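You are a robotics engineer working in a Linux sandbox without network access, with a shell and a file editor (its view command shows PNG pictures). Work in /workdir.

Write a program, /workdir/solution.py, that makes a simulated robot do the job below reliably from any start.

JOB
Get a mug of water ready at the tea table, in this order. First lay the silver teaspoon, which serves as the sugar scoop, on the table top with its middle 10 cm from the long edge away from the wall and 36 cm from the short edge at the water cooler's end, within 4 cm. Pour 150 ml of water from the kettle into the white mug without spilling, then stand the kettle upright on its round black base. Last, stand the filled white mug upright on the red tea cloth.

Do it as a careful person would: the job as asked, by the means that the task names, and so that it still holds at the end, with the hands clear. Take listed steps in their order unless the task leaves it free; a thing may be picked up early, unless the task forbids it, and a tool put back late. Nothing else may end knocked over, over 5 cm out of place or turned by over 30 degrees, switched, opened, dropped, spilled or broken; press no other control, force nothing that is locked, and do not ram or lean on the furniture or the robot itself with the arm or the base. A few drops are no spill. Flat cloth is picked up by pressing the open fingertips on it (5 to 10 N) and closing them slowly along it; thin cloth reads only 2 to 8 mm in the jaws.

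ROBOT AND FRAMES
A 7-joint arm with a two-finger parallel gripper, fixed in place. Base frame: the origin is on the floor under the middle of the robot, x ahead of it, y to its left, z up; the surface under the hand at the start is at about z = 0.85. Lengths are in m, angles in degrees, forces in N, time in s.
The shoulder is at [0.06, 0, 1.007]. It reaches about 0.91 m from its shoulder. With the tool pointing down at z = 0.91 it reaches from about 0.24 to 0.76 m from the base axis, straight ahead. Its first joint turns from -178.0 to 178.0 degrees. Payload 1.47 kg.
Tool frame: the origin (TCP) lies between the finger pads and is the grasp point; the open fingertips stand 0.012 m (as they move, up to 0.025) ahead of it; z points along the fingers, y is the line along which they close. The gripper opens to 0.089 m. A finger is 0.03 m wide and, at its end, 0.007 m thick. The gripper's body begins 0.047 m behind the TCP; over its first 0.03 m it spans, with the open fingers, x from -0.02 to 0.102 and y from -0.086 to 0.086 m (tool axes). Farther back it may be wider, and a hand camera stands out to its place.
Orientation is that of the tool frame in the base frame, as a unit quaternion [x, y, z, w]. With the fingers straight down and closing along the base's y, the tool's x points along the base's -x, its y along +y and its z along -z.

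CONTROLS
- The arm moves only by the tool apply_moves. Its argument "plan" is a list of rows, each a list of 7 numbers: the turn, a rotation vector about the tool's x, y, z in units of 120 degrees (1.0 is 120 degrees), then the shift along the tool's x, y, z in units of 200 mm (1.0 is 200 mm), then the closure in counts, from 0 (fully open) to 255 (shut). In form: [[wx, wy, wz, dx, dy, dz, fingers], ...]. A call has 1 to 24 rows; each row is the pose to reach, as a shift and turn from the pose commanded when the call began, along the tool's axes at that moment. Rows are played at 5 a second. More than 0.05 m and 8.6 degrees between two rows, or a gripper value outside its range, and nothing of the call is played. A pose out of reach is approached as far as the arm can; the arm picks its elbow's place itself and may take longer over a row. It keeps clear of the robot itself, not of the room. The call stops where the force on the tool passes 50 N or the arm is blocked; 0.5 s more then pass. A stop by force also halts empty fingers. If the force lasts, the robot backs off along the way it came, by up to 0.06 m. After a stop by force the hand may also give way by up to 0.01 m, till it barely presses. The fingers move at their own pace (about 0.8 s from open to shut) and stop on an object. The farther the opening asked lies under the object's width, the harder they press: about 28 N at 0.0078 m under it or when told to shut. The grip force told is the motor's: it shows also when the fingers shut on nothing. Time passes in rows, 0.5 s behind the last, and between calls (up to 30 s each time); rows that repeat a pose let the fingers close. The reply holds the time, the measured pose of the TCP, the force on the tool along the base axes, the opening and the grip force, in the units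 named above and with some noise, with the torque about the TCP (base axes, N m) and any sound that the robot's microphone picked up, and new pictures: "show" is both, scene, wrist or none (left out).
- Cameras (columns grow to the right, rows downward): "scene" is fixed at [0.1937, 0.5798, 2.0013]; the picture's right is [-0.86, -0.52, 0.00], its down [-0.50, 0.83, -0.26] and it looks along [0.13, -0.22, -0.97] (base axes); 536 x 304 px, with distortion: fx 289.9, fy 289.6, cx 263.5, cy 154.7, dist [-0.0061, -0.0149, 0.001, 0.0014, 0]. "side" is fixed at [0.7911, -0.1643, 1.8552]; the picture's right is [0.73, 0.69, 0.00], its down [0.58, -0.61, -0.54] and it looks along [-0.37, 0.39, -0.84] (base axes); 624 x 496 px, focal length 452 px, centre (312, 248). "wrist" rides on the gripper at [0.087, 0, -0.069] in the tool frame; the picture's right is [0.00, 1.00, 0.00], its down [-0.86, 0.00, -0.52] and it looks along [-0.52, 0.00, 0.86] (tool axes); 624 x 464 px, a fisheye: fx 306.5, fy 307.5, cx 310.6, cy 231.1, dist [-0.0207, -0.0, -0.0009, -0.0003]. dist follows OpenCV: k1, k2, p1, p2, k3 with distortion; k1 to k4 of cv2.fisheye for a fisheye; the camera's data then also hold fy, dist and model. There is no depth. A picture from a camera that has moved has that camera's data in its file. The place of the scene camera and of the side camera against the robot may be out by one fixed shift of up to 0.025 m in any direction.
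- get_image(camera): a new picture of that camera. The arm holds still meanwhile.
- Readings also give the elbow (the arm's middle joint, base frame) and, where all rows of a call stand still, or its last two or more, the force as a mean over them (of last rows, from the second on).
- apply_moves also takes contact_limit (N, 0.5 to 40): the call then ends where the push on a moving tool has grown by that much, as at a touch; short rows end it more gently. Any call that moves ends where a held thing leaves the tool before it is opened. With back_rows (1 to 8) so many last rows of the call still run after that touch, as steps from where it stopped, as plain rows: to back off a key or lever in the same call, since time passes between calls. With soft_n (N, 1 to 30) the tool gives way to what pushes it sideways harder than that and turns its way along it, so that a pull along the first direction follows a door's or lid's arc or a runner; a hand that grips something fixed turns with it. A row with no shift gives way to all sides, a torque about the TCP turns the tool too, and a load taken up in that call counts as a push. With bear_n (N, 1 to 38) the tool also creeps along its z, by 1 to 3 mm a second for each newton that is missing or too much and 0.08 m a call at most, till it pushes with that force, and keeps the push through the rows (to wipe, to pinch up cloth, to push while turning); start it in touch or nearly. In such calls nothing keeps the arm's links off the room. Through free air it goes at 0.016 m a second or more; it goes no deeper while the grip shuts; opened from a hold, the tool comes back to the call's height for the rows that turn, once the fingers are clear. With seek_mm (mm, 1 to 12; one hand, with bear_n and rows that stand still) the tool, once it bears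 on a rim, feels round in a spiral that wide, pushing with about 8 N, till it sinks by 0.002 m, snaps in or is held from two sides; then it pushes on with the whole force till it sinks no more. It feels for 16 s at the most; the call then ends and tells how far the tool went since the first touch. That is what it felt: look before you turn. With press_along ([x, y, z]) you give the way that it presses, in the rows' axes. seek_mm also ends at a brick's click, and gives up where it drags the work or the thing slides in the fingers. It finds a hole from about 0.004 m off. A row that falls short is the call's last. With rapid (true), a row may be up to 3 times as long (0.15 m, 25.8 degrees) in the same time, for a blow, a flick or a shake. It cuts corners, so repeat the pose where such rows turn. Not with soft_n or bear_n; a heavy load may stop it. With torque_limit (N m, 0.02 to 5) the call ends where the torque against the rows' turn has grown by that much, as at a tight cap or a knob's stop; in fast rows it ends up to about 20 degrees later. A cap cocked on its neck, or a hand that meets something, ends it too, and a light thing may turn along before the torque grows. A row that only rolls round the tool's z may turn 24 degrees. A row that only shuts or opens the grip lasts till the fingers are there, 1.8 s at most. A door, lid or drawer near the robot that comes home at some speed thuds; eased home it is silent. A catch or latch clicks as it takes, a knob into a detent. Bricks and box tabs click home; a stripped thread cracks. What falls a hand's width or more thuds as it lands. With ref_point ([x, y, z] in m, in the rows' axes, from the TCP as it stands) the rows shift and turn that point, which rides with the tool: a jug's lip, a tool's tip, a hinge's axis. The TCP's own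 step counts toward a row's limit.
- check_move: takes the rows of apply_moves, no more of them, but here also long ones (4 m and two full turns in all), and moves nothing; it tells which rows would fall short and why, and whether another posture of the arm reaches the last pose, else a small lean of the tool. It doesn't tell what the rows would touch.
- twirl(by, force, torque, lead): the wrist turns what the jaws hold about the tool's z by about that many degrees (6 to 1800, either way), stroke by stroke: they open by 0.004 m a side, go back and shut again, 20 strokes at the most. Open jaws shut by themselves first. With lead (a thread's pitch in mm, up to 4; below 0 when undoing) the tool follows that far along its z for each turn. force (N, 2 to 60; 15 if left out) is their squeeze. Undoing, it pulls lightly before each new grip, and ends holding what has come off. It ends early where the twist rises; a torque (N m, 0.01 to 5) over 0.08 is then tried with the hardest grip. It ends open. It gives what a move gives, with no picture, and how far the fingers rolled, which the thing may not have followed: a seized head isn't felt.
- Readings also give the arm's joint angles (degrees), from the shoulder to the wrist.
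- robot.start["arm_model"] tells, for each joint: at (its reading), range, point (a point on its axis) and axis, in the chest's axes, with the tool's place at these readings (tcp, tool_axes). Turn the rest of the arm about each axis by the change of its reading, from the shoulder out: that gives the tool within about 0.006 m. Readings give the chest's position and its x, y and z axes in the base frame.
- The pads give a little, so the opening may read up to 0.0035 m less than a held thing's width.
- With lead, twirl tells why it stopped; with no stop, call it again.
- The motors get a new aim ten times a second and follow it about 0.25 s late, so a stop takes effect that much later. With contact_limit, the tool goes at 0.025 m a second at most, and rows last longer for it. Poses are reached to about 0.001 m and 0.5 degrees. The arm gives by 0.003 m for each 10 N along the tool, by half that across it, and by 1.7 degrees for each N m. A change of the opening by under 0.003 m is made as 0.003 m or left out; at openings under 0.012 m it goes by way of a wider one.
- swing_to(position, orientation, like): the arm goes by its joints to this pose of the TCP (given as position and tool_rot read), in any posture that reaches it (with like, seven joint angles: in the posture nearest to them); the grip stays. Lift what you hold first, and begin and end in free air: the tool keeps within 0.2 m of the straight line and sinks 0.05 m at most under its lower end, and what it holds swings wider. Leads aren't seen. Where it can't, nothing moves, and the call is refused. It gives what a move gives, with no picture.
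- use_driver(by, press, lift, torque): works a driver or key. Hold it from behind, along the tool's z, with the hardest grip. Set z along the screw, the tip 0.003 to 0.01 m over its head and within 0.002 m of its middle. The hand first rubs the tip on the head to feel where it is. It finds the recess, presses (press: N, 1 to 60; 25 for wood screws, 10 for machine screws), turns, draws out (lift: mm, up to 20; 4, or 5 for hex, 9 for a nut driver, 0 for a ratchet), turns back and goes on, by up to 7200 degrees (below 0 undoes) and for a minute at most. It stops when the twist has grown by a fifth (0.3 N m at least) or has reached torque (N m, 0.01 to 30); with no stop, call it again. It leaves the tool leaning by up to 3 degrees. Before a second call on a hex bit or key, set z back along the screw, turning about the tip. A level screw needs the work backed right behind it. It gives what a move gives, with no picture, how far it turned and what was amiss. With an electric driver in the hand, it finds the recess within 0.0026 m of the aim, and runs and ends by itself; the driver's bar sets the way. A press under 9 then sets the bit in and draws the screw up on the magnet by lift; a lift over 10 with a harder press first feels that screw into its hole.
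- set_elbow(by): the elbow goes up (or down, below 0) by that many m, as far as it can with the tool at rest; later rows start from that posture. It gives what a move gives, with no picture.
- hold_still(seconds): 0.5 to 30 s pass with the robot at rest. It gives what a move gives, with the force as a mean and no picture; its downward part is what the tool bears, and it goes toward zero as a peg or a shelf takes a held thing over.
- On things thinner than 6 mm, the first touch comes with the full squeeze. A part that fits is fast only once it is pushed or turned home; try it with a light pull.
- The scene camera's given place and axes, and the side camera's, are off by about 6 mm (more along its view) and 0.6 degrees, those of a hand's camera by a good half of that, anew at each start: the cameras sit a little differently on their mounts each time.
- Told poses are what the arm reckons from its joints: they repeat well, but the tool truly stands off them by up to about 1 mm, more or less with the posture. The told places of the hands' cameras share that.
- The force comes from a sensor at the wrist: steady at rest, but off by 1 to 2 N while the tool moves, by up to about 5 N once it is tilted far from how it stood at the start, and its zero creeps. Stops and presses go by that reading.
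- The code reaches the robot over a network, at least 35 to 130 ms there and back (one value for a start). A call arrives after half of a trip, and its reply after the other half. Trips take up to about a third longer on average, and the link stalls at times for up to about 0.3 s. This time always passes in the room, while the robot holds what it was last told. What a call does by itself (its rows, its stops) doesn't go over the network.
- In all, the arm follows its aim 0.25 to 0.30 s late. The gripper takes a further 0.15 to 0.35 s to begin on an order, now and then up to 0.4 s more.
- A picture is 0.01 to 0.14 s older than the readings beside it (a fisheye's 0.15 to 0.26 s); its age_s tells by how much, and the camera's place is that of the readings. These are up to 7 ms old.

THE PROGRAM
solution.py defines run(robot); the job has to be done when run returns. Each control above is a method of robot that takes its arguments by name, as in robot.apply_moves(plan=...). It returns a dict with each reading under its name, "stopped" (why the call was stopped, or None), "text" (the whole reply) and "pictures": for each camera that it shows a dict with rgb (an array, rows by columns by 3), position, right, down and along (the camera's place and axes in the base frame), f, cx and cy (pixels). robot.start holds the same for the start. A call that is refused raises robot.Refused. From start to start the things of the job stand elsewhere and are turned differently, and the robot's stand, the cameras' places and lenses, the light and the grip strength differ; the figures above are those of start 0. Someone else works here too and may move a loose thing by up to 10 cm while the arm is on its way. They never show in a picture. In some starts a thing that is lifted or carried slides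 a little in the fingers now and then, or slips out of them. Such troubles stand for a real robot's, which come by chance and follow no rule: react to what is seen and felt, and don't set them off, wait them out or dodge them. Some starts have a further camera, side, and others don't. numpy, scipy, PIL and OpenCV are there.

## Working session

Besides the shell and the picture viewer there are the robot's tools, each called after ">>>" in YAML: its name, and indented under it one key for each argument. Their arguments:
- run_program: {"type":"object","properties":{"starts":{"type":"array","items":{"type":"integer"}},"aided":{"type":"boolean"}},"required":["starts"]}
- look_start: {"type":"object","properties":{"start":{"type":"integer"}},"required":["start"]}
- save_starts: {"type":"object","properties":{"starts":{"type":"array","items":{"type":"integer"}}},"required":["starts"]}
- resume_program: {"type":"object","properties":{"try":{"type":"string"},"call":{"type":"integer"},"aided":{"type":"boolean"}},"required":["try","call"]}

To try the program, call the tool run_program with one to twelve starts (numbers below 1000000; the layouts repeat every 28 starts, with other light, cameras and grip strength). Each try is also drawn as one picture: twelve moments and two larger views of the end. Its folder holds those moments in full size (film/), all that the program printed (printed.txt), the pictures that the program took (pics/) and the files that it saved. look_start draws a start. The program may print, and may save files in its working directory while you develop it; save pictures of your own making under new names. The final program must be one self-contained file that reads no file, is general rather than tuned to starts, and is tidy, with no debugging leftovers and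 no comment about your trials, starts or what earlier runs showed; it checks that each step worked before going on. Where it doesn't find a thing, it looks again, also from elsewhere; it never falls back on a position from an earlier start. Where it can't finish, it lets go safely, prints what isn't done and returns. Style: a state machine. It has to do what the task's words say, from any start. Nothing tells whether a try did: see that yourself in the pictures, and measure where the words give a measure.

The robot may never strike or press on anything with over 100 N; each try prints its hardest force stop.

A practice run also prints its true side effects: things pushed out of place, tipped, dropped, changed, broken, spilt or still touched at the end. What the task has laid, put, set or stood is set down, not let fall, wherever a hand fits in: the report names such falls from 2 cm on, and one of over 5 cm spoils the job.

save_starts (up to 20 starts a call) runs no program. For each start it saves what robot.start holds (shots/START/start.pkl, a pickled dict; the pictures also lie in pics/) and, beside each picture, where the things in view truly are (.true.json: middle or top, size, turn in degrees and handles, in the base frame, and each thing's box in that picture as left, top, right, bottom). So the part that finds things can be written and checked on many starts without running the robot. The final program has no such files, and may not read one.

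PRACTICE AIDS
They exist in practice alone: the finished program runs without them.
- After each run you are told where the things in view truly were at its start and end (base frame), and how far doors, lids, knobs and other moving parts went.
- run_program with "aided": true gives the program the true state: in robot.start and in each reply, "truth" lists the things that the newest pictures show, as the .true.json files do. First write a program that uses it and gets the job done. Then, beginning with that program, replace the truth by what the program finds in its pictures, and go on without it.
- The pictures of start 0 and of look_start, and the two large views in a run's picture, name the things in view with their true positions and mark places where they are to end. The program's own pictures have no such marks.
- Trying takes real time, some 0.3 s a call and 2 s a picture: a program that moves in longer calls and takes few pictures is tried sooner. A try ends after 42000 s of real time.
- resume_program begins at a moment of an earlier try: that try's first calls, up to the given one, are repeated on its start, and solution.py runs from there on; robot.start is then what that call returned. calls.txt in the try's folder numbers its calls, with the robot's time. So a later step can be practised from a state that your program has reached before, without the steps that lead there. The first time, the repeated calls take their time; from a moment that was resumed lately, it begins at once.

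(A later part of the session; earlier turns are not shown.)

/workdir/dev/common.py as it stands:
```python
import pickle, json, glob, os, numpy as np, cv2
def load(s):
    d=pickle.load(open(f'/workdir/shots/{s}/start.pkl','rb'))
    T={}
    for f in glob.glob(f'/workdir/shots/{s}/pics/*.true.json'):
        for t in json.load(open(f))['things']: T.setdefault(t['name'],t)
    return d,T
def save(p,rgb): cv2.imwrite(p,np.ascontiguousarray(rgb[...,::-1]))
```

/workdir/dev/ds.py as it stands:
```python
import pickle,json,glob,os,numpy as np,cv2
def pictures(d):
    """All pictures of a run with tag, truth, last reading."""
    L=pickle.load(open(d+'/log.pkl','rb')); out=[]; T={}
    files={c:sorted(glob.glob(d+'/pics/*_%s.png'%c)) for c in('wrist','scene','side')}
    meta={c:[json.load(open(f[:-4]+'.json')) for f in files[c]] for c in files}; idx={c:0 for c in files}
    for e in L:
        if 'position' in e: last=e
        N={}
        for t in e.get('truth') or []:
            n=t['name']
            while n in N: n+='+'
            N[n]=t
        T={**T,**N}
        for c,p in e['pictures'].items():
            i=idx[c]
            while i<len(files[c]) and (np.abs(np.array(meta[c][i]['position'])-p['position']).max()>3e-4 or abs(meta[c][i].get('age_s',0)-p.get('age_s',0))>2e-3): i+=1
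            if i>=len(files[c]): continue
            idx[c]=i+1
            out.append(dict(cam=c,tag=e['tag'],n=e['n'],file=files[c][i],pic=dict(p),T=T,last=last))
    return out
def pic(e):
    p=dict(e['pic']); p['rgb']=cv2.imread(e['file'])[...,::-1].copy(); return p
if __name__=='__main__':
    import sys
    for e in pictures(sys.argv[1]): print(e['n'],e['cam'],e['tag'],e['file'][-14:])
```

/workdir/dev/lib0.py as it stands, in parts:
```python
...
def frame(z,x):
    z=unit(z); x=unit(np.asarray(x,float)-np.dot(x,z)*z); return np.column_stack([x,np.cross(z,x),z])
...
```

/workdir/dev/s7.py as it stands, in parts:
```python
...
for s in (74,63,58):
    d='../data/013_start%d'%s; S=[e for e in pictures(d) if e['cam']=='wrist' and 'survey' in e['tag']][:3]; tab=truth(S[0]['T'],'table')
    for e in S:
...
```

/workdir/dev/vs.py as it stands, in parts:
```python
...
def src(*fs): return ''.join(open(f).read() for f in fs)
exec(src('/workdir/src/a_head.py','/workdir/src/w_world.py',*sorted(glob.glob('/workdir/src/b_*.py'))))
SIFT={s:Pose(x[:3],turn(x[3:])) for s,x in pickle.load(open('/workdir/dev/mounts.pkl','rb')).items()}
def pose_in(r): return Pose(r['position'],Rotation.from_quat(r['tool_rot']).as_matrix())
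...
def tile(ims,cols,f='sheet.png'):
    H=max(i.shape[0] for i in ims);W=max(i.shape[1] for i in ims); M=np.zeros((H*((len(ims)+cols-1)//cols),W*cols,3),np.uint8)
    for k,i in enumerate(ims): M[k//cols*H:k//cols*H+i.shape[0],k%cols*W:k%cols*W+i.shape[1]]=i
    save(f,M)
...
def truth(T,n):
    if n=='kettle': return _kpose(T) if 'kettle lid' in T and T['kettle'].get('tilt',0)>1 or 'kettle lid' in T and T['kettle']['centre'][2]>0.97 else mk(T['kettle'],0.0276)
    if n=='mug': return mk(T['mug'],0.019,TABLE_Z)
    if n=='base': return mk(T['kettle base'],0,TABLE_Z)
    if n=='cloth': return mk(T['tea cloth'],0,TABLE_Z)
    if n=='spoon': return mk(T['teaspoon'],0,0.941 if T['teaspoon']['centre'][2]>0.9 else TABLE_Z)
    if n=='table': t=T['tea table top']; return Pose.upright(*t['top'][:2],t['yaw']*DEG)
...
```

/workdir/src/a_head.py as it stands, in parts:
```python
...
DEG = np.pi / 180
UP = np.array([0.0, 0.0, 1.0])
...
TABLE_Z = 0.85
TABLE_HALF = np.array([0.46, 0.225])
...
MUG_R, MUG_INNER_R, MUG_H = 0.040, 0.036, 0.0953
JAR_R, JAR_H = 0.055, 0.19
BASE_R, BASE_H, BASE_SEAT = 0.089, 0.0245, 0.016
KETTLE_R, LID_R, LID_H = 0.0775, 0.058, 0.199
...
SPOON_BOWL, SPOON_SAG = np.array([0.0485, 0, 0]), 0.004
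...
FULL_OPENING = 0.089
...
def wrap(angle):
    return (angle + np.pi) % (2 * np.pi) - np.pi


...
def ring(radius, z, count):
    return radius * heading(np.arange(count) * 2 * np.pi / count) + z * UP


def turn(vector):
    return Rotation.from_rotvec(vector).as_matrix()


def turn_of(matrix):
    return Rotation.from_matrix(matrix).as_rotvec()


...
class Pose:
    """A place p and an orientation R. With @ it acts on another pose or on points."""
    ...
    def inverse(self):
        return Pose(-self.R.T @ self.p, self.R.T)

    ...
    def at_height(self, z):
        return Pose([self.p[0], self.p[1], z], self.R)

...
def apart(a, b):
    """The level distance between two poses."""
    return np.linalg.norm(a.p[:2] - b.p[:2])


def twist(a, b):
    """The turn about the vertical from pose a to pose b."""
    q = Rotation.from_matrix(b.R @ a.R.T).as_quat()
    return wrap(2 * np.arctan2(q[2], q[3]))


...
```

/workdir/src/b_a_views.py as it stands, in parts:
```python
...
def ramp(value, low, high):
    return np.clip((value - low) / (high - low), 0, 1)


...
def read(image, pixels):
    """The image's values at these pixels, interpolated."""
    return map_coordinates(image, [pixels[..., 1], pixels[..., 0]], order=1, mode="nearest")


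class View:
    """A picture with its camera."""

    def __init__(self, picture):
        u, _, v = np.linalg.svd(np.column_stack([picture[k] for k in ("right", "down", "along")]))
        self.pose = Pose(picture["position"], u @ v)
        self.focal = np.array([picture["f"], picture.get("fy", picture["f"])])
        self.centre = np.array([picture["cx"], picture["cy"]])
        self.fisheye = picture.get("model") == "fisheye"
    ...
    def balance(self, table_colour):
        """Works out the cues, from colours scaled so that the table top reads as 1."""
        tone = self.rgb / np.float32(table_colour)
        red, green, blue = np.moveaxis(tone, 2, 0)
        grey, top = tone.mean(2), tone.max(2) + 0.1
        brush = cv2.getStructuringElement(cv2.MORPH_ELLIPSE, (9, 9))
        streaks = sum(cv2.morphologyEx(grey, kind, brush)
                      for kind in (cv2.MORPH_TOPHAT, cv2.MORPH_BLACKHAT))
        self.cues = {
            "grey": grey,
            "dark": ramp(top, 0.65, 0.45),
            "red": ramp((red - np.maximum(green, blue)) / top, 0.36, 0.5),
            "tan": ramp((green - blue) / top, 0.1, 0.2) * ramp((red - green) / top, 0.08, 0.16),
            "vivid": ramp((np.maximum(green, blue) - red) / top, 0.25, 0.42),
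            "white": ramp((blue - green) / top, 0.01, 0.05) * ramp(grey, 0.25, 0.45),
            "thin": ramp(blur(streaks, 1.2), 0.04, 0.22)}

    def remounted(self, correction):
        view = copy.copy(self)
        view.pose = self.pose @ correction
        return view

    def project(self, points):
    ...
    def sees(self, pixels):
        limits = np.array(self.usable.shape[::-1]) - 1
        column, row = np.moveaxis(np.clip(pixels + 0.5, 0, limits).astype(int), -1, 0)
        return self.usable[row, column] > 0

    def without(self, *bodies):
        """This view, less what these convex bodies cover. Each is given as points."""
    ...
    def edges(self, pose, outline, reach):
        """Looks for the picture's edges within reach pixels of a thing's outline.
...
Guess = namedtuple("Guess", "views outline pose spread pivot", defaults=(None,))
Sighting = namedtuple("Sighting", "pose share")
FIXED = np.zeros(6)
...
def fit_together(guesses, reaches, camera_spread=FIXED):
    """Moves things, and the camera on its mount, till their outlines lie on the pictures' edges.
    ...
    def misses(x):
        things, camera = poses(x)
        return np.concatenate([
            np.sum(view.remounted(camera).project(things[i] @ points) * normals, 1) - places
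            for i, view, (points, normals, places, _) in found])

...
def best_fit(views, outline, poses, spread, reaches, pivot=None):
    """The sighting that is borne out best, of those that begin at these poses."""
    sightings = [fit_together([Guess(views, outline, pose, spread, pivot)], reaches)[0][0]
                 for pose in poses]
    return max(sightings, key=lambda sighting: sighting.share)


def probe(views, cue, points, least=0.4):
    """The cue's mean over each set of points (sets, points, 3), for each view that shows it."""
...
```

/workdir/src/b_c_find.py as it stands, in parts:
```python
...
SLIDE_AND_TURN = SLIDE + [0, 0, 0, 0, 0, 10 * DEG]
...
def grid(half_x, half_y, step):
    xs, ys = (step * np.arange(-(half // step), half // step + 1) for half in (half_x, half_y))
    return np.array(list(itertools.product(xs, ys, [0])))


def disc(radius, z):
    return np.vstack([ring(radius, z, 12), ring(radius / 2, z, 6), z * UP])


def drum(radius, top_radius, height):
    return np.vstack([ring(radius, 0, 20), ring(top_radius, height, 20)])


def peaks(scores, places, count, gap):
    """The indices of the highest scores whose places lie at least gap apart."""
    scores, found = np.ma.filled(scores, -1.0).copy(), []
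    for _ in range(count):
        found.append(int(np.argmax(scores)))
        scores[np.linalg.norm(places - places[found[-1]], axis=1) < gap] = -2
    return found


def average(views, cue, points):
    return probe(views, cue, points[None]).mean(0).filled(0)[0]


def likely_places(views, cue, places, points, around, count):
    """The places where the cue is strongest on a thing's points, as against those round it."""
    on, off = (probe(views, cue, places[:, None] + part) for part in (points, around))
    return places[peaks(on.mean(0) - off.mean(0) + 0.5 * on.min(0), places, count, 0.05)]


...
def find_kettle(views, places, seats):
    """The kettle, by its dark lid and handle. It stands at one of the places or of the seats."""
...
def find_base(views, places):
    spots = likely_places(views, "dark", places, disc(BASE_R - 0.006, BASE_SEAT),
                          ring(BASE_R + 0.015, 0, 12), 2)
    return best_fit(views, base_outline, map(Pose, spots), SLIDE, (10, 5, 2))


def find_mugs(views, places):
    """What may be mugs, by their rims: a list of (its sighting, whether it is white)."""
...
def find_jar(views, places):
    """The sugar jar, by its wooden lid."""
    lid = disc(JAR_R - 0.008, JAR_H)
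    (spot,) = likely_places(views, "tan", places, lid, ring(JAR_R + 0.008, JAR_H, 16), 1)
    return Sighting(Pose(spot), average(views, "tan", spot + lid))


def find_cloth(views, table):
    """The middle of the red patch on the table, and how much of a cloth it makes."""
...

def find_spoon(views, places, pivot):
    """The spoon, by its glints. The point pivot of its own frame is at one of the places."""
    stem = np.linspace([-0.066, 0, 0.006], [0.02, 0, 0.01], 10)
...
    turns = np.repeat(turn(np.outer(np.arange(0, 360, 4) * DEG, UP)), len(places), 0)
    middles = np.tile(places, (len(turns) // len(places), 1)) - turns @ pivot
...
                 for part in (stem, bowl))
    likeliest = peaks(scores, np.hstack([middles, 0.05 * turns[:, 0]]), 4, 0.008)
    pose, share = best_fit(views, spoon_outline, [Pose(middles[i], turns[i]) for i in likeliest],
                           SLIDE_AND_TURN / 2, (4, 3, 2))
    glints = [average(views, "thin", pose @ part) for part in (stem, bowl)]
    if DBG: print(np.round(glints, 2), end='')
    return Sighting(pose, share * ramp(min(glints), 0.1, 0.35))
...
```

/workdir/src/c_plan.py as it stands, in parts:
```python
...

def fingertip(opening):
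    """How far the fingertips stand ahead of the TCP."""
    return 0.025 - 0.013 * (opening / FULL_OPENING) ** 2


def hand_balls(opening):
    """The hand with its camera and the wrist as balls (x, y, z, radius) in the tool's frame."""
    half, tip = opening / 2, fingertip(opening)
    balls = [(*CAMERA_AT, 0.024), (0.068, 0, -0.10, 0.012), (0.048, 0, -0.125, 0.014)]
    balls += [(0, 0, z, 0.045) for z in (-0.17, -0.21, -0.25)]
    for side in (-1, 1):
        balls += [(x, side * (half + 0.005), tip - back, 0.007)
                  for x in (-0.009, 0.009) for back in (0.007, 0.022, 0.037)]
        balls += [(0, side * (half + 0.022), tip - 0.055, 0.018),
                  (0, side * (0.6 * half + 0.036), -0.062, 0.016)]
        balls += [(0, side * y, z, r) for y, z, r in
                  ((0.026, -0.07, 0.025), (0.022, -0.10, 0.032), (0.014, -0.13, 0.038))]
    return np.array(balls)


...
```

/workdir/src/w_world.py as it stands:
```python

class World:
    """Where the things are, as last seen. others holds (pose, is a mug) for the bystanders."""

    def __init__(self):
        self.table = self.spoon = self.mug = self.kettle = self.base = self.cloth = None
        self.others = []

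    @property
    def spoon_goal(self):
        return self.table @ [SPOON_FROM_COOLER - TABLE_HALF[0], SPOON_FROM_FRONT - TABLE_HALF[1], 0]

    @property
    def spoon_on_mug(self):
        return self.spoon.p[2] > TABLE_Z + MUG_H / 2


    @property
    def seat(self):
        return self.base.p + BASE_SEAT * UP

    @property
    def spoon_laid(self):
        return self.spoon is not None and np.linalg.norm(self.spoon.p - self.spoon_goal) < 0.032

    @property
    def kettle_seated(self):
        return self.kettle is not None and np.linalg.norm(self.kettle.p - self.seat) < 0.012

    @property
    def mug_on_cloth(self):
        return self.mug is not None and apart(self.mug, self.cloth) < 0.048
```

View /workdir/dev/sheet.png

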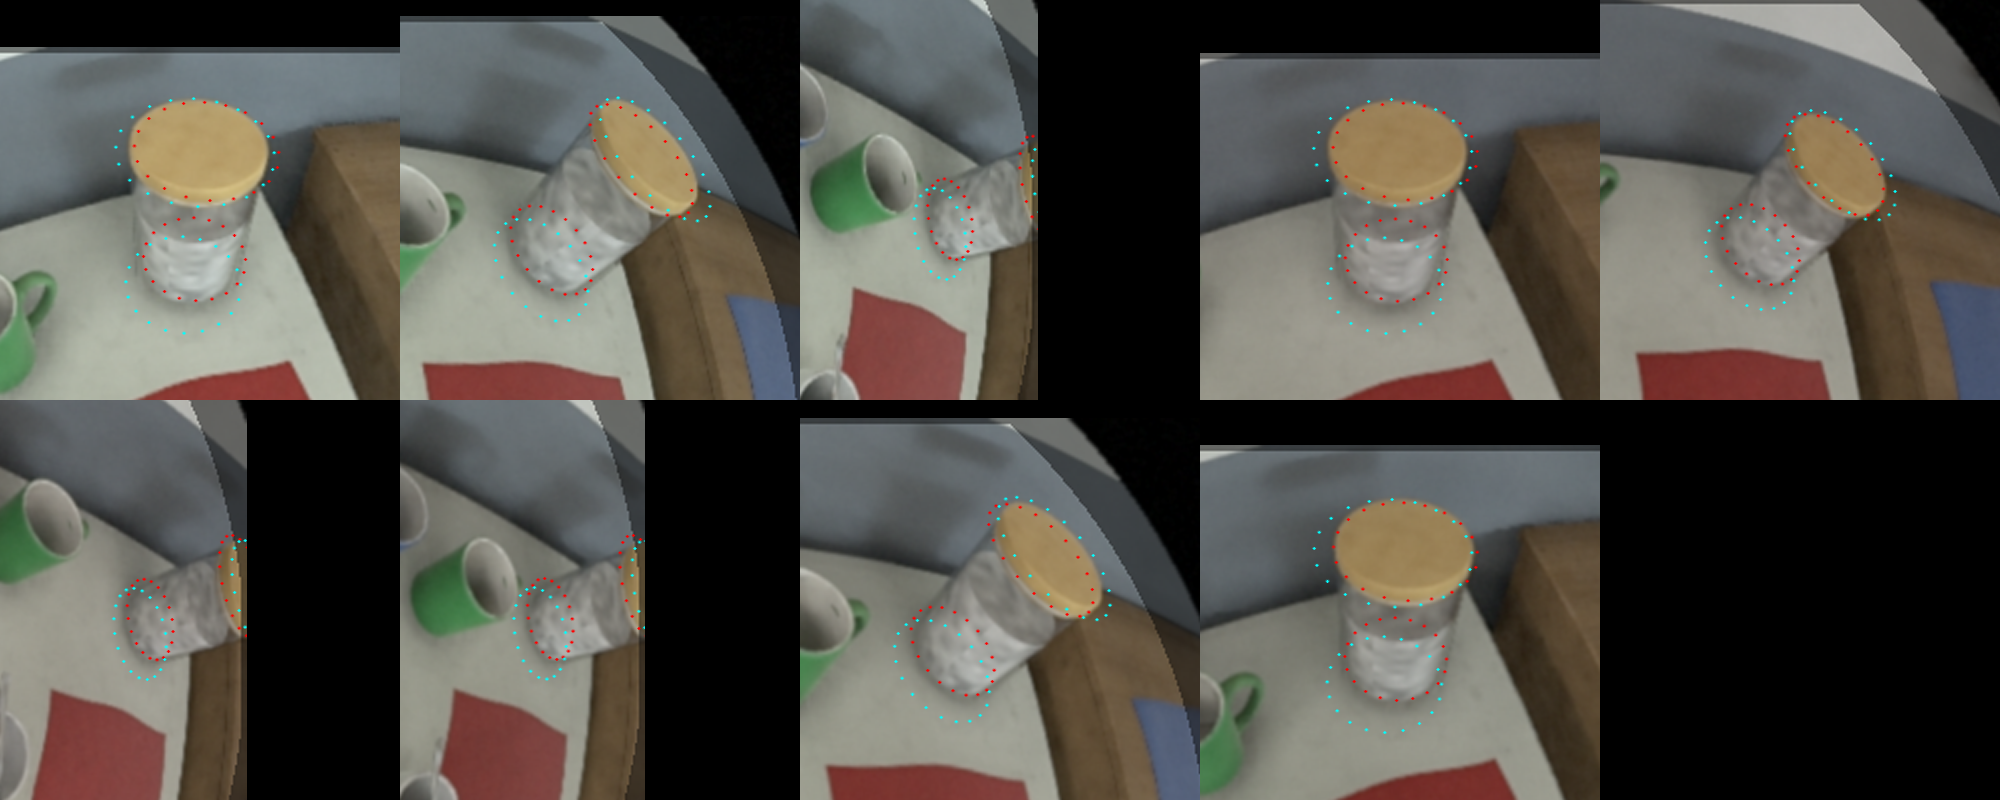

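```bash
cd /workdir; python3 - <<'E'
s=open('src/a_head.py').read()
s=s.replace("JAR_R, JAR_H = 0.055, 0.19","JAR_R, JAR_H = 0.054, 0.175")
s=s.replace('''def twist(a, b):''','''def fingertip(opening):
    """How far the fingertips stand ahead of the TCP."""
    return 0.025 - 0.013 * (opening / FULL_OPENING) ** 2


def twist(a, b):''')
open('src/a_head.py','w').write(s)
s=open('src/c_plan.py').read()
a=s.index("def fingertip"); b=s.index("def hand_balls"); s=s[:a]+s[b:]
open('src/c_plan.py','w').write(s)
s=open('src/b_a_views.py').read()
s=s.replace('''            "tan": ramp((green - blue) / top, 0.1, 0.2) * ramp((red - green) / top, 0.08, 0.16),
''','''            "tan": ramp(np.minimum(green - blue, red - green) / top, 0.08, 0.16) * ramp(top, 0.85, 1.05),
            "bare": ramp(np.abs(tone - 1).max(2), 0.4, 0.25),
''')
open('src/b_a_views.py','w').write(s)
s=open('src/b_c_find.py').read()
a=s.index("def find_spoon")
s=s[:a]+'''def fit_spoon(views, places, pivot):
    """The spoon, by its glints. The point pivot of its own frame is at one of the places."""
    stem = np.linspace([-0.066, 0, 0.006], [0.02, 0, 0.01], 10)
    bowl = SPOON_BOWL + ring(1, 0.012, 8) * [0.015, 0.009, 1]
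    turns = np.repeat(turn(np.outer(np.arange(0, 360, 4) * DEG, UP)), len(places), 0)
    middles = np.tile(places, (len(turns) // len(places), 1)) - turns @ pivot
    scores = sum(probe(views, "thin", middles[:, None] + part @ turns.transpose(0, 2, 1)).mean(0)
                 for part in (stem, bowl))
    likeliest = peaks(scores, np.hstack([middles, 0.05 * turns[:, 0]]), 4, 0.008)
    pose, share = best_fit(views, spoon_outline, [Pose(middles[i], turns[i]) for i in likeliest],
                           SLIDE_AND_TURN / 2, (4, 3, 2))
    glint = min(average(views, "thin", pose @ part) for part in (stem, bowl))
    return Sighting(pose, share * ramp(glint, 0.1, 0.3))


def find_spoon(views, places, mug):
    """The spoon, on the table or across the mug's rim."""
    sightings = [fit_spoon(views, mug @ grid(0.02, 0.02, 0.004) + (MUG_H - SPOON_SAG) * UP, 0 * UP)]
    views = [view.without(mug @ MUG_BODY) for view in views]
    flanks = np.array([(x, y, 0) for x in np.linspace(-0.06, 0.06, 7) for y in (-0.025, 0.025)])
    for spot in likely_places(views, "thin", places, disc(0.012, 0.012), ring(0.035, 0, 12), 4):
        pose, share = fit_spoon(views, spot + grid(0.012, 0.012, 0.004), SPOON_BOWL)
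        clear = sum(average(views, cue, pose @ flanks) for cue in ("bare", "red"))
        sightings.append(Sighting(pose, share * ramp(clear, 0.55, 0.85)))
    return max(sightings, key=lambda sighting: sighting.share)
'''
s=s.replace('''def peaks(''','''MUG_BODY, JAR_BODY = drum(MUG_R + 0.003, MUG_R + 0.003, MUG_H), drum(JAR_R, JAR_R, JAR_H) * 1.1
KETTLE_BODY = drum(KETTLE_R + 0.003, LID_R + 0.005, LID_H + 0.01)
BASE_BODY = drum(BASE_R + 0.004, BASE_R + 0.004, BASE_H)


def peaks(''')
open('src/b_c_find.py','w').write(s)
E
cat > src/d_eyes.py <<'E'


# ---------------------------------------------------------------------------------------------
# The eyes
# ---------------------------------------------------------------------------------------------

LEAST_SHARE = 0.55
MOUNT_SPREAD = np.array([0.004] * 3 + [0.4 * DEG] * 3)
SCENE_SPREAD = np.array([0.015] * 3 + [0.7 * DEG] * 3)
HAND_TOP_ROW = 405
OUTLINES = {"table": table_outline, "kettle": kettle_outline, "base": base_outline,
            "mug": mug_outline, "spoon": spoon_outline}


def finger_bodies(opening):
    """The fingers and their links as convex bodies in the tool's frame."""
    profiles = (((-0.001, -0.001), (0.009, -0.001), (0.014, -0.045), (-0.001, -0.05)),
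                ((0, -0.042), (0.02, -0.04), (0.044, -0.062), (0.03, -0.085), (-0.008, -0.085)))
    return [np.array([(x, side * (opening / 2 + y), fingertip(opening) + z)
                      for x in (-0.017, 0.02) for y, z in profile])
            for profile in profiles for side in (-1, 1)]


class Eyes:
    """Keeps the world up to date from the cameras' pictures."""

    def __init__(self, arm, world):
        self.arm, self.world = arm, world
        self.scene_mount = None
        picture = arm.robot.start["pictures"]["wrist"]
        fingers = Guess([View(picture)], fingers_outline, arm.pose, FIXED)
        self.mount = fit_together([fingers], (24, 12, 6, 3, 2), MOUNT_SPREAD)[1]
        self.fingers = fingers._replace(views=[View(picture).remounted(self.mount)])
        self.first_view = self.hand_view(picture)

    def hand_view(self, picture):
        fingers = [self.arm.pose @ body for body in finger_bodies(self.arm.width)]
        view = View(picture).remounted(self.mount).without(*fingers)
        view.usable[HAND_TOP_ROW:] = 0
        return view

    def look(self):
        return self.hand_view(self.arm.picture("wrist"))

    def find_table(self, views):
        """Finds the table in the hand camera's views or, with none yet, roughly by the scene's."""
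        others = views or [View(self.arm.picture("scene"))]
        self.world.table = find_table([self.first_view] + others).pose

    def find_things(self, views):
        """Finds all that stands on the table. Gives the names of the things that it misses."""
        world = self.world
        places = world.table @ grid(*(TABLE_HALF - 0.025), 0.007)
        for view in views:
            pixels = view.project(places)
            view.balance(np.median(read_colours(view.rgb, pixels[view.sees(pixels)]), 0))
        found, others, unmasked = {}, [], views

        def note(sighting, body):
            nonlocal views
            if sighting.share < LEAST_SHARE:
                return None
            views = [view.without(sighting.pose @ body) for view in views]
            return sighting.pose

        found["cloth"] = note(find_cloth(views, world.table), UP[None])
        kettle = note(find_kettle(views, places[::2], [world.seat] if world.base else []), KETTLE_BODY)
        if kettle and kettle.p[2] > TABLE_Z + BASE_SEAT / 2:
            found.update(kettle=kettle, base=world.base or Pose(kettle.at_height(TABLE_Z).p))
        else:
            found.update(kettle=kettle and kettle.at_height(TABLE_Z),
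                         base=note(find_base(views, places[::2]), BASE_BODY))
        others.append((note(find_jar(views, places[::2]), JAR_BODY), False))
        mugs = find_mugs(views, places)
        others += [(note(mug, MUG_BODY), True) for mug, white in mugs if not white]
        whites = [mug for mug, white in mugs if white and mug.share >= LEAST_SHARE]
        found["mug"] = max(whites, key=lambda mug: mug.share).pose if whites else None
        found["spoon"] = found["mug"] and note(find_spoon(views, places, found["mug"]), UP[None])
        others = [(pose, is_mug) for pose, is_mug in others if pose]
        world.others = others + [old for old in world.others
                                 if all(apart(old[0], pose) > 0.11 for pose, _ in others)]
        vars(world).update({name: pose for name, pose in found.items() if pose})
        missing = [name for name, pose in found.items() if not pose]
        if not missing and self.scene_mount is None:
            self.calibrate(unmasked)
        return missing

    def guesses(self, views, spread):
        """All things with outlines, where they are thought to be."""
        world = self.world
        hidden = [view.without(world.kettle @ KETTLE_BODY) for view in views]
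        return [Guess(views if name == "kettle" else hidden, outline, getattr(world, name),
                      spread * [1, 1, 1, 1, 1, name not in ("base", "mug")])
                for name, outline in OUTLINES.items()]

    def calibrate(self, views):
        """Finds how both cameras truly sit, from the things seen from several sides."""
        guesses = self.guesses(views + [self.first_view], SLIDE_AND_TURN)
        sightings, correction = fit_together(guesses + [self.fingers], (8, 5, 3, 2, 2), MOUNT_SPREAD)
        self.mount = self.mount @ correction
        vars(self.world).update({name: seen.pose for name, seen in zip(OUTLINES, sightings)})
        guesses = self.guesses([View(self.arm.picture("scene"))], FIXED)[:3]
        self.scene_mount = fit_together(guesses, (14, 8, 4, 2), SCENE_SPREAD)[1]
E
python3 - <<'E'
s=open('/workdir/src/b_a_views.py').read()
s=s.replace('''class View:''','''def read_colours(rgb, pixels):
    return np.column_stack([read(rgb[..., channel], pixels) for channel in range(3)])


class View:''')
open('/workdir/src/b_a_views.py','w').write(s)
s=open('/workdir/dev/vs.py').read()
s=s.replace("*sorted(glob.glob('/workdir/src/b_*.py'))))","*sorted(glob.glob('/workdir/src/b_*.py')),'/workdir/src/c_plan.py','/workdir/src/d_arm.py','/workdir/src/d_eyes.py'))")
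s+='''
class Replay:
    """A stand-in arm that serves recorded pictures."""
    def __init__(s,d):
        s.P=pictures(d); e=[e for e in s.P if e['cam']=='wrist'][0]; s.e=e; s.robot=s
        s.start=dict(e['last'],pictures={'wrist':pic(e)}); s.scene=s.P[0]
    pose=property(lambda s:pose_in(s.e['last'])); width=property(lambda s:s.e['last']['opening']); posture=property(lambda s:np.radians(s.e['last']['joint angles']))
    def picture(s,cam): return pic(s.e if cam=='wrist' else s.scene)
    def groups(s):
        out=[];g=[]
        for e in s.P:
            if e['tag'].startswith('survey'):
                if e['cam']=='wrist': g.append(e)
                elif g: out.append((g,e)); g=[]
        return out
    def views(s,eyes,g):
        V=[]
        for e in g: s.e=e; V.append(eyes.look())
        return V
def err(p,t): return '%s %.1f'%(np.round((p.p-t.p)*1000).astype(int),wrap(p.yaw-t.yaw)/DEG)
'''
open('/workdir/dev/vs.py','w').write(s)
E
cd dev; cat > f3.py <<'E'
from vs import *
for d in sorted(glob.glob('../data/013_start*')):
    s=int(d.split('start')[1]); arm=Replay(d); w=World(); t0=time.time(); eyes=Eyes(arm,w); eyes.find_table([])
    for gi,(g,sc) in enumerate(arm.groups()[:int(sys.argv[1])]):
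        V=arm.views(eyes,g); arm.scene=sc; T=g[-1]['T']
        if gi==0: eyes.find_table(V)
        miss=eyes.find_things(V)
        print(s,gi,miss,len(w.others),*['%s %s'%(n,err(getattr(w,n),truth(T,n))) for n in ('table','kettle','base','mug','spoon','cloth') if getattr(w,n)],'%.1fs'%(time.time()-t0),sep='|',flush=True); t0=time.time()
E
timeout 550 python3 f3.py 5| sed 's/  */ /g'
```

```text
57|0|[]|3|table [0 1 0] 0.1|kettle [1 2 0] -0.1|base [1 0 0] 61.0|mug [-1 0 0] 0.0|spoon [0 2 0] 0.9|cloth [2 5 0] -44.8|3.9s
57|1|[]|3|table [0 1 0] 0.1|kettle [1 2 0] -0.2|base [1 0 0] 61.0|mug [-2 0 0] 0.0|spoon [0 2 0] 0.9|cloth [3 0 0] -44.9|1.8s
57|2|[]|3|table [0 1 0] 0.1|kettle [ 0 3 -1] -0.2|base [ 1 -1 0] 61.0|mug [-1 0 0] 0.0|spoon [0 1 0] -0.2|cloth [4 2 0] -44.9|1.7s
57|3|[]|3|table [0 1 0] 0.1|kettle [ 0 3 -1] -0.2|base [ 1 -1 0] 61.0|mug [0 0 0] 0.0|spoon [4 2 0] -0.6|cloth [4 2 0] -44.9|1.7s
58|0|[]|3|table [ 2 -3 0] -0.2|kettle [ 4 -1 0] -0.8|base [ 4 -1 0] 157.0|mug [ 1 -3 0] -5.0|spoon [ 2 -1 0] 0.1|cloth [ 3 -1 0] -45.2|3.9s
58|1|['spoon']|3|table [ 2 -3 0] -0.2|kettle [ 3 -2 0] -0.5|base [ 4 -1 0] 157.0|mug [ 0 -3 0] -5.0|spoon [ 150 -158 91] 45.1|cloth [ 4 -1 0] -45.2|1.8s
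63|0|[]|3|table [-1 -3 0] -0.1|kettle [ 2 -2 0] -0.8|base [ 1 -4 0] 45.0|mug [-2 -3 0] 0.0|spoon [ 0 -1 0] 0.8|cloth [0 0 0] -44.9|3.9s
63|1|[]|3|table [-1 -3 0] -0.1|kettle [ 2 -1 0] -0.5|base [ 1 -3 0] 45.0|mug [-1 -4 0] 0.0|spoon [ 0 -2 0] -1.9|cloth [ 3 -4 0] -45.1|1.7s
65|0|[]|3|table [-2 -2 0] -0.2|kettle [ 0 -1 0] -0.6|base [ 0 -1 0] 153.0|mug [-4 -2 0] 0.0|spoon [-1 0 0] -0.6|cloth [ 0 -1 0] -45.1|3.0s
65|1|['spoon']|3|table [-2 -2 0] -0.2|kettle [0 0 0] -0.2|base [ 0 -1 0] 153.0|mug [-3 -2 0] 0.0|spoon [ 139 -148 91] 29.4|cloth [-1 -1 0] -45.2|1.3s
65|2|[]|3|table [-2 -2 0] -0.2|kettle [ 0 2 -1] -0.5|base [ 0 -4 0] 155.0|mug [-3 -2 0] 0.0|spoon [-1 -1 0] -0.4|cloth [-1 -1 0] -45.2|1.3s
65|3|[]|3|table [-2 -2 0] -0.2|kettle [0 1 0] -0.4|base [ 0 -4 0] 155.0|mug [-1 -2 0] -5.0|spoon [-1 -2 0] -0.8|cloth [-1 -1 0] -45.2|1.2s
66|0|[]|3|table [ 1 -2 0] -0.0|kettle [1 1 0] -0.3|base [ 1 -1 0] -53.0|mug [-1 -1 0] 0.0|spoon [0 1 0] 0.3|cloth [ 8 -1 0] -44.9|2.9s
66|1|[]|3|table [ 1 -2 0] -0.0|kettle [2 1 0] -0.3|base [ 1 -2 0] -53.0|mug [-1 -1 0] 0.0|spoon [3 0 0] 0.3|cloth [3 1 0] -45.0|2.0s
68|0|[]|3|table [ 2 -1 0] -0.0|kettle [2 1 0] -0.3|base [ 0 -1 0] 143.0|mug [ 0 -1 0] 0.0|spoon [1 1 0] 0.1|cloth [ 6 -2 0] -45.0|4.4s
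68|1|[]|3|table [ 2 -1 0] -0.0|kettle [2 1 0] -0.4|base [ 1 -1 0] 143.0|mug [ 0 -1 0] 0.0|spoon [0 1 0] -0.0|cloth [ 6 -1 0] -45.0|1.4s
68|2|[]|3|table [ 2 -1 0] -0.0|kettle [ 1 0 -3] -1.7|base [ 1 -1 0] 143.0|mug [ 0 -1 0] 0.0|spoon [1 1 0] 0.1|cloth [ 6 -1 0] -45.0|1.5s
68|3|[]|3|table [ 2 -1 0] -0.0|kettle [ 1 -2 -1] -1.8|base [ 1 -1 0] 143.0|mug [ 0 -1 0] 0.0|spoon [0 1 0] 0.1|cloth [4 1 0] -45.0|1.7s
68|4|[]|3|table [ 2 -1 0] -0.0|kettle [ 1 -1 -2] -1.9|base [ 1 -1 0] 143.0|mug [ 0 -1 0] 0.0|spoon [2 2 0] -0.3|cloth [4 1 0] -45.0|1.7s
69|0|[]|3|table [0 1 0] -0.0|kettle [-3 -2 0] -1.6|base [1 0 0] -34.0|mug [-1 0 0] 0.0|spoon [0 1 0] 0.7|cloth [5 4 0] -45.0|3.9s
69|1|[]|3|table [0 1 0] -0.0|kettle [-2 -2 0] -1.4|base [1 0 0] -34.0|mug [-1 0 0] 0.0|spoon [-1 2 0] -0.3|cloth [4 1 0] -45.0|1.8s
69|2|[]|3|table [0 1 0] -0.0|kettle [-1 2 0] 0.4|base [1 0 0] -34.0|mug [-1 0 0] 0.0|spoon [0 2 0] -1.1|cloth [4 1 0] -45.0|1.8s
69|3|[]|3|table [0 1 0] -0.0|kettle [-2 1 -1] 1.2|base [1 0 0] -34.0|mug [0 0 0] 0.0|spoon [0 1 0] -0.9|cloth [4 1 0] -45.0|1.7s
69|4|[]|3|table [0 1 0] -0.0|kettle [-2 1 0] 1.2|base [1 0 0] -34.0|mug [ 0 -1 0] 0.0|spoon [0 1 0] -1.2|cloth [4 1 0] -45.0|1.7s
71|0|[]|3|table [ 1 -4 0] -0.1|kettle [-1 -3 0] -0.3|base [ 3 -2 0] 42.0|mug [ 0 -2 0] -5.0|spoon [1 0 0] -0.3|cloth [2 0 0] -45.3|4.0s
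71|1|[]|3|table [ 1 -4 0] -0.1|kettle [ 0 -1 0] -0.3|base [ 3 -2 0] 42.0|mug [-1 -1 0] 0.0|spoon [ 1 -1 0] -0.6|cloth [ 3 -1 0] -45.1|1.8s
72|0|[]|3|table [ 1 -3 0] -0.2|kettle [ 0 -4 0] 0.8|base [ 3 -3 0] -123.0|mug [ 0 -4 0] -5.0|spoon [ 0 -2 0] -0.1|cloth [ 2 -5 0] -45.2|3.9s
72|1|[]|3|table [ 1 -3 0] -0.2|kettle [ 0 -1 0] 1.0|base [ 3 -2 0] -123.0|mug [-1 -3 0] 0.0|spoon [ 1 -1 0] -1.7|cloth [ 3 -2 0] -45.2|1.8s
74|0|[]|3|table [-1 0 0] -0.0|kettle [1 2 0] -0.2|base [1 2 0] 55.0|mug [-1 -1 0] 5.0|spoon [0 1 0] 0.6|cloth [2 1 0] -45.0|3.1s
74|1|[]|3|table [-1 0 0] -0.0|kettle [0 2 0] -0.3|base [1 1 0] 55.0|mug [-2 -1 0] 5.0|spoon [0 1 0] 0.1|cloth [3 1 0] -45.0|1.4s
74|2|[]|3|table [-1 0 0] -0.0|kettle [ 0 1 -1] -1.2|base [ 0 -1 0] 55.0|mug [-2 0 0] 5.0|spoon [3 0 0] -0.4|cloth [3 1 0] -45.0|1.4s
74|3|[]|3|table [-1 0 0] -0.0|kettle [0 1 0] -1.3|base [ 0 -1 0] 55.0|mug [-2 0 0] 2.0|spoon [3 1 0] -0.4|cloth [3 1 0] -45.0|1.3s
74|4|[]|3|table [-1 0 0] -0.0|kettle [0 1 0] -1.2|base [ 0 -1 0] 55.0|mug [-1 -1 0] -3.0|spoon [-1 1 0] 0.5|cloth [3 1 0] -45.0|1.3s
76|0|[]|3|table [-3 -1 0] -0.0|kettle [0 0 0] -0.3|base [-1 0 0] -100.0|mug [-2 -1 0] 0.0|spoon [0 1 0] -0.2|cloth [-3 2 0] -45.0|2.8s
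76|1|[]|3|table [-3 -1 0] -0.0|kettle [0 0 0] -0.3|base [-1 0 0] -100.0|mug [-3 -1 0] 0.0|spoon [-1 -1 0] -0.7|cloth [-1 2 0] -45.0|1.3s
82|0|[]|3|table [-1 -2 0] -0.0|kettle [-1 1 0] 0.1|base [-1 -3 0] 45.0|mug [-2 -1 0] -5.0|spoon [0 0 0] 0.2|cloth [4 1 0] -45.0|2.9s
```

```bash
cd /workdir/dev; cat > f4.py <<'E'
from vs import *
import vs
for s in (58,65):
    d='../data/013_start%d'%s; arm=Replay(d); w=World(); eyes=Eyes(arm,w); eyes.find_table([])
    old=vs.find_spoon
    def spy(views,places,mug):
        t=truth(T,'spoon'); print('true',np.round(w.table.inverse()@t.p,3))
        views=[view.without(mug @ MUG_BODY) for view in views]
        flanks = np.array([(x, y, 0) for x in np.linspace(-0.06, 0.06, 7) for y in (-0.025, 0.025)])
        for spot in likely_places(views, "thin", places, disc(0.012, 0.012), ring(0.035, 0, 12), 8):
            pose, share = fit_spoon(views, spot + grid(0.012, 0.012, 0.004), SPOON_BOWL); print(np.round(w.table.inverse()@spot,3),err(pose,t),round(share,2),[round(average(views, cue, pose @ flanks),2) for cue in ("bare", "red")], probe(views,'thin',(spot+disc(.012,.012))[None])[:,0])
        return old(views,places,mug)
    for gi,(g,sc) in enumerate(arm.groups()[:2]):
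        V=arm.views(eyes,g); arm.scene=sc; T=g[-1]['T']
        if gi==0: eyes.find_table(V)
        else: vs.find_spoon=spy
        eyes.find_things(V); vs.find_spoon=old
# table edge residuals and mount bias with everything at its true place
R=[];MB=[]
for d in sorted(glob.glob('../data/013_start*')):
    arm=Replay(d); w=World(); eyes=Eyes(arm,w); g,sc=arm.groups()[0]; V=arm.views(eyes,g)+[eyes.first_view]; T=g[-1]['T']
    for n in OUTLINES: setattr(w,n,truth(T,n))
    G=eyes.guesses(V,FIXED); S,c=fit_together(G[1:]+[eyes.fingers],(8,5,3,2,2),MOUNT_SPREAD); MB.append(np.r_[c.p*1000,turn_of(c.R)/DEG,[x.share for x in S]]); row=[]
    for v in G[0].views:
        v=v.remounted(c); pts,nor,pl,cl=v.edges(w.table,table_outline,4); px=v.project(w.table@pts); side=np.where(np.abs(np.abs(pts[:,1])-.225)<1e-6,np.where(pts[:,1]<0,0,2),np.where(pts[:,0]>0,1,3)); out=np.array([[0,-1,0],[1,0,0],[0,1,0],[-1,0,0]])[side]
        per=np.sum((v.project(w.table@(pts+.001*out))-px)*nor,1); off=(pl-np.sum(px*nor,1))/per
        row.append([np.median(off[(side==k)&(cl>.5)]) if ((side==k)&(cl>.5)).sum()>3 else np.nan for k in range(4)])
    R.append(row)
np.set_printoptions(precision=2,suppress=True,linewidth=200)
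R=np.array(R); print('front right back left; survey',np.nanmean(R[:,:3],(0,1)),np.nanstd(R[:,:3],(0,1)),'start',np.nanmean(R[:,3],0),np.nanstd(R[:,3],0)); print(np.array(MB)); print(np.mean(MB,0))
E
python3 f4.py 2>&1 | grep -v Warn
```

```text
true [-0.107 -0.146  0.   ]
[-0.133 -0.175  0.   ] [ 2 -2  0] -0.4 0.87 [np.float64(0.67), np.float64(0.0)] [0.9998279370759663 0.8740047655607525 --]
[0.203 0.133 0.   ] [370 -53   0] -155.2 0.49 [np.float64(0.99), np.float64(0.0)] [-- -- 0.8217283550061678]
[-0.056 -0.021  0.   ] [184  62   0] 6.5 0.0 [np.float64(0.79), np.float64(0.0)] [0.43249690532684326 -- --]
[-0.063 -0.112  0.   ] [ 0 -5  0] 175.3 0.52 [np.float64(0.74), np.float64(0.0)] [0.33196861 0.46563083 0.74366052]
[ 0.105 -0.196  0.   ] [ 101 -229    0] -103.9 0.52 [np.float64(0.49), np.float64(0.0)] [-- 0.42644989490509033 0.861319637298584]
[-0.189  0.007  0.   ] [  5 169   0] 159.7 0.18 [np.float64(0.72), np.float64(0.0)] [0.38998933633168537 0.4887839953104655 --]
[0.042 0.063 0.   ] [209  46   0] 176.9 0.0 [np.float64(0.83), np.float64(0.0)] [0.29366886615753174 -- --]
[-0.434 -0.056  0.   ] [-212  272    0] -139.7 0.0 [np.float64(0.13), np.float64(0.0)] [0.02168423 0.53498827 0.99398232]
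true [-0.092 -0.142  0.   ]
[-0.112 -0.182  0.   ] [-1 -2  0] -0.7 0.93 [np.float64(0.69), np.float64(0.0)] [0.9083729794150904 0.9779974284924959 --]
[0.203 0.133 0.   ] [361 -41   0] -167.9 0.44 [np.float64(1.0), np.float64(0.0)] [-- -- 0.7546936838250411]
[-0.056 -0.014  0.   ] [80 36  0] -158.5 0.62 [np.float64(0.65), np.float64(0.0)] [0.5293657779693604 -- --]
[-0.182  0.007  0.   ] [  9 196   0] 117.4 0.33 [np.float64(0.82), np.float64(0.0)] [0.41132470965385437 0.5630892647637261 --]
[ 0.112 -0.196  0.   ] [  56 -166    0] 123.8 0.53 [np.float64(0.55), np.float64(0.0)] [-- 0.5846820978017954 0.6217926465548002]
[-0.077 -0.126  0.   ] [-38 -15   0] -176.5 0.62 [np.float64(0.78), np.float64(0.0)] [0.499312   0.49269741 0.48779852]
[-0.028  0.028  0.   ] [106  59   0] 180.0 0.0 [np.float64(0.82), np.float64(0.0)] [0.32958152890205383 0.19124056895573935 --]
[-0.434 -0.147  0.   ] [-248  297    0] 88.4 0.36 [np.float64(0.25), np.float64(0.0)] [0.01235527 0.38295676 0.8289136 ]
front right back left; survey [ 0.36 -0.1  -1.12 -1.37] [1.17 1.61 2.   1.23] start [ 3.15  1.33 -3.09 -3.75] [1.7  3.51 3.67 2.18]
[[-0.78 -0.2   0.3  -0.13  0.4  -0.03  0.77  0.98  0.77  0.81  0.98]
 [ 0.2   0.47 -0.24  0.07 -0.24 -0.27  0.69  0.85  0.68  0.74  0.83]
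 [-0.23  0.59 -0.58  0.36  0.09 -0.05  0.73  0.77  0.72  0.86  0.99]
 [ 0.59 -0.22 -1.19  0.01 -0.05  0.09  0.8   0.87  0.4   0.8   0.67]
 [ 0.7  -0.26  0.05 -0.19 -0.26  0.16  0.77  0.89  0.81  0.76  0.93]
 [ 0.2   0.18 -0.14  0.1  -0.15 -0.08  0.77  0.91  0.77  0.75  0.93]
 [-0.34 -0.38 -0.14 -0.23  0.15 -0.05  0.67  0.99  0.83  0.8   1.  ]
 [-0.83  0.3  -0.29  0.11  0.23 -0.36  0.66  0.63  0.75  0.73  0.95]
 [ 0.66  0.73 -0.31  0.43 -0.38 -0.13  0.66  0.72  0.57  0.71  0.85]
 [-0.19  0.03  0.19 -0.01  0.09 -0.07  0.74  0.97  0.75  0.79  0.98]
 [-0.28  0.41 -0.33  0.27  0.13 -0.02  0.83  0.97  0.68  0.88  0.98]
 [-0.32 -0.47  0.07 -0.37  0.19 -0.01  0.68  0.85  0.69  0.87  0.91]]
[-0.05  0.1  -0.22  0.04  0.02 -0.07  0.73  0.87  0.7   0.79  0.92]
```

```bash
cd /workdir/dev; cat > f5.py <<'E'
from vs import *
np.set_printoptions(precision=2,suppress=True,linewidth=200)
A=[]
for d in sorted(glob.glob('../data/013_start*')):
    arm=Replay(d); w=World(); eyes=Eyes(arm,w); g,sc=arm.groups()[0]; T=g[-1]['T']
    g=sorted(g,key=lambda e:(truth(T,'table').inverse()@np.array(e['last']['position']))[0])
    V=arm.views(eyes,g)+[eyes.first_view]
    for n in OUTLINES: setattr(w,n,truth(T,n))
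    S,c=fit_together(eyes.guesses(V[:3],FIXED)+[eyes.fingers],(8,5,3,2,2),MOUNT_SPREAD); row=[]
    for v in V:
        S,c2=fit_together(eyes.guesses([v.remounted(c)],FIXED),(8,5,3,2,2),MOUNT_SPREAD*2); row.append(np.r_[c2.p*1000,turn_of(c2.R)/DEG])
    A.append(row)
A=np.array(A); print(A.mean(0)); print(A.std(0)); print(A[:,3])
E
python3 f5.py; cat ../data/013_start57/pics/000_wrist.json; cat ../data/013_start57/pics/006_wrist.json
```

```text
[[ 0.41  1.54  0.12  0.14  0.   -0.01]
 [ 0.62  0.49 -0.35  0.05 -0.04 -0.08]
 [ 1.79  0.36  0.1   0.05 -0.14 -0.02]
 [-0.09  0.59  1.08 -0.11  0.28 -0.02]]
[[1.04 1.86 0.75 0.17 0.1  0.05]
 [1.08 1.37 0.61 0.13 0.07 0.09]
 [1.09 1.19 0.65 0.12 0.07 0.04]
 [1.59 1.2  1.29 0.21 0.23 0.11]]
[[-0.87  1.84  3.73  0.12  0.25 -0.09]
 [-2.36 -1.28 -0.04 -0.03  0.74  0.13]
 [ 0.88  0.86 -0.24 -0.24  0.34  0.09]
 [-1.96  1.51  0.63 -0.16  0.42 -0.03]
 [-0.88  0.34  0.72 -0.03  0.31 -0.04]
 [ 0.34  0.33  1.47  0.07  0.25 -0.05]
 [ 0.54 -0.4   3.41 -0.21  0.16  0.05]
 [ 1.3   2.4   1.28  0.21  0.43  0.04]
 [ 2.05  2.4  -0.64  0.05  0.36 -0.11]
 [ 2.65 -1.22  0.5  -0.27 -0.26 -0.04]
 [-0.41  0.15  1.67 -0.54  0.   -0.26]
 [-2.3   0.16  0.5  -0.34  0.34  0.12]]
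{"position": [0.2621, 0.1775, 1.2978], "right": [-0.0025, 1.0, 0.0011], "down": [0.8554, 0.0016, 0.5179], "along": [0.5179, 0.0022, -0.8554], "f": 306.5, "cx": 310.6, "cy": 231.1, "fy": 307.5, "dist": [-0.0207, -0.0, -0.0009, -0.0003], "model": "fisheye", "age_s": 0.173}{"position": [0.3996, 0.1876, 1.3629], "right": [0.7074, -0.7068, -0.0036], "down": [-0.6966, -0.6964, -0.1728], "along": [0.1196, 0.1248, -0.9849], "f": 306.5, "cx": 310.6, "cy": 231.1, "fy": 307.5, "dist": [-0.0207, -0.0, -0.0009, -0.0003], "model": "fisheye", "age_s": 0.175}
```

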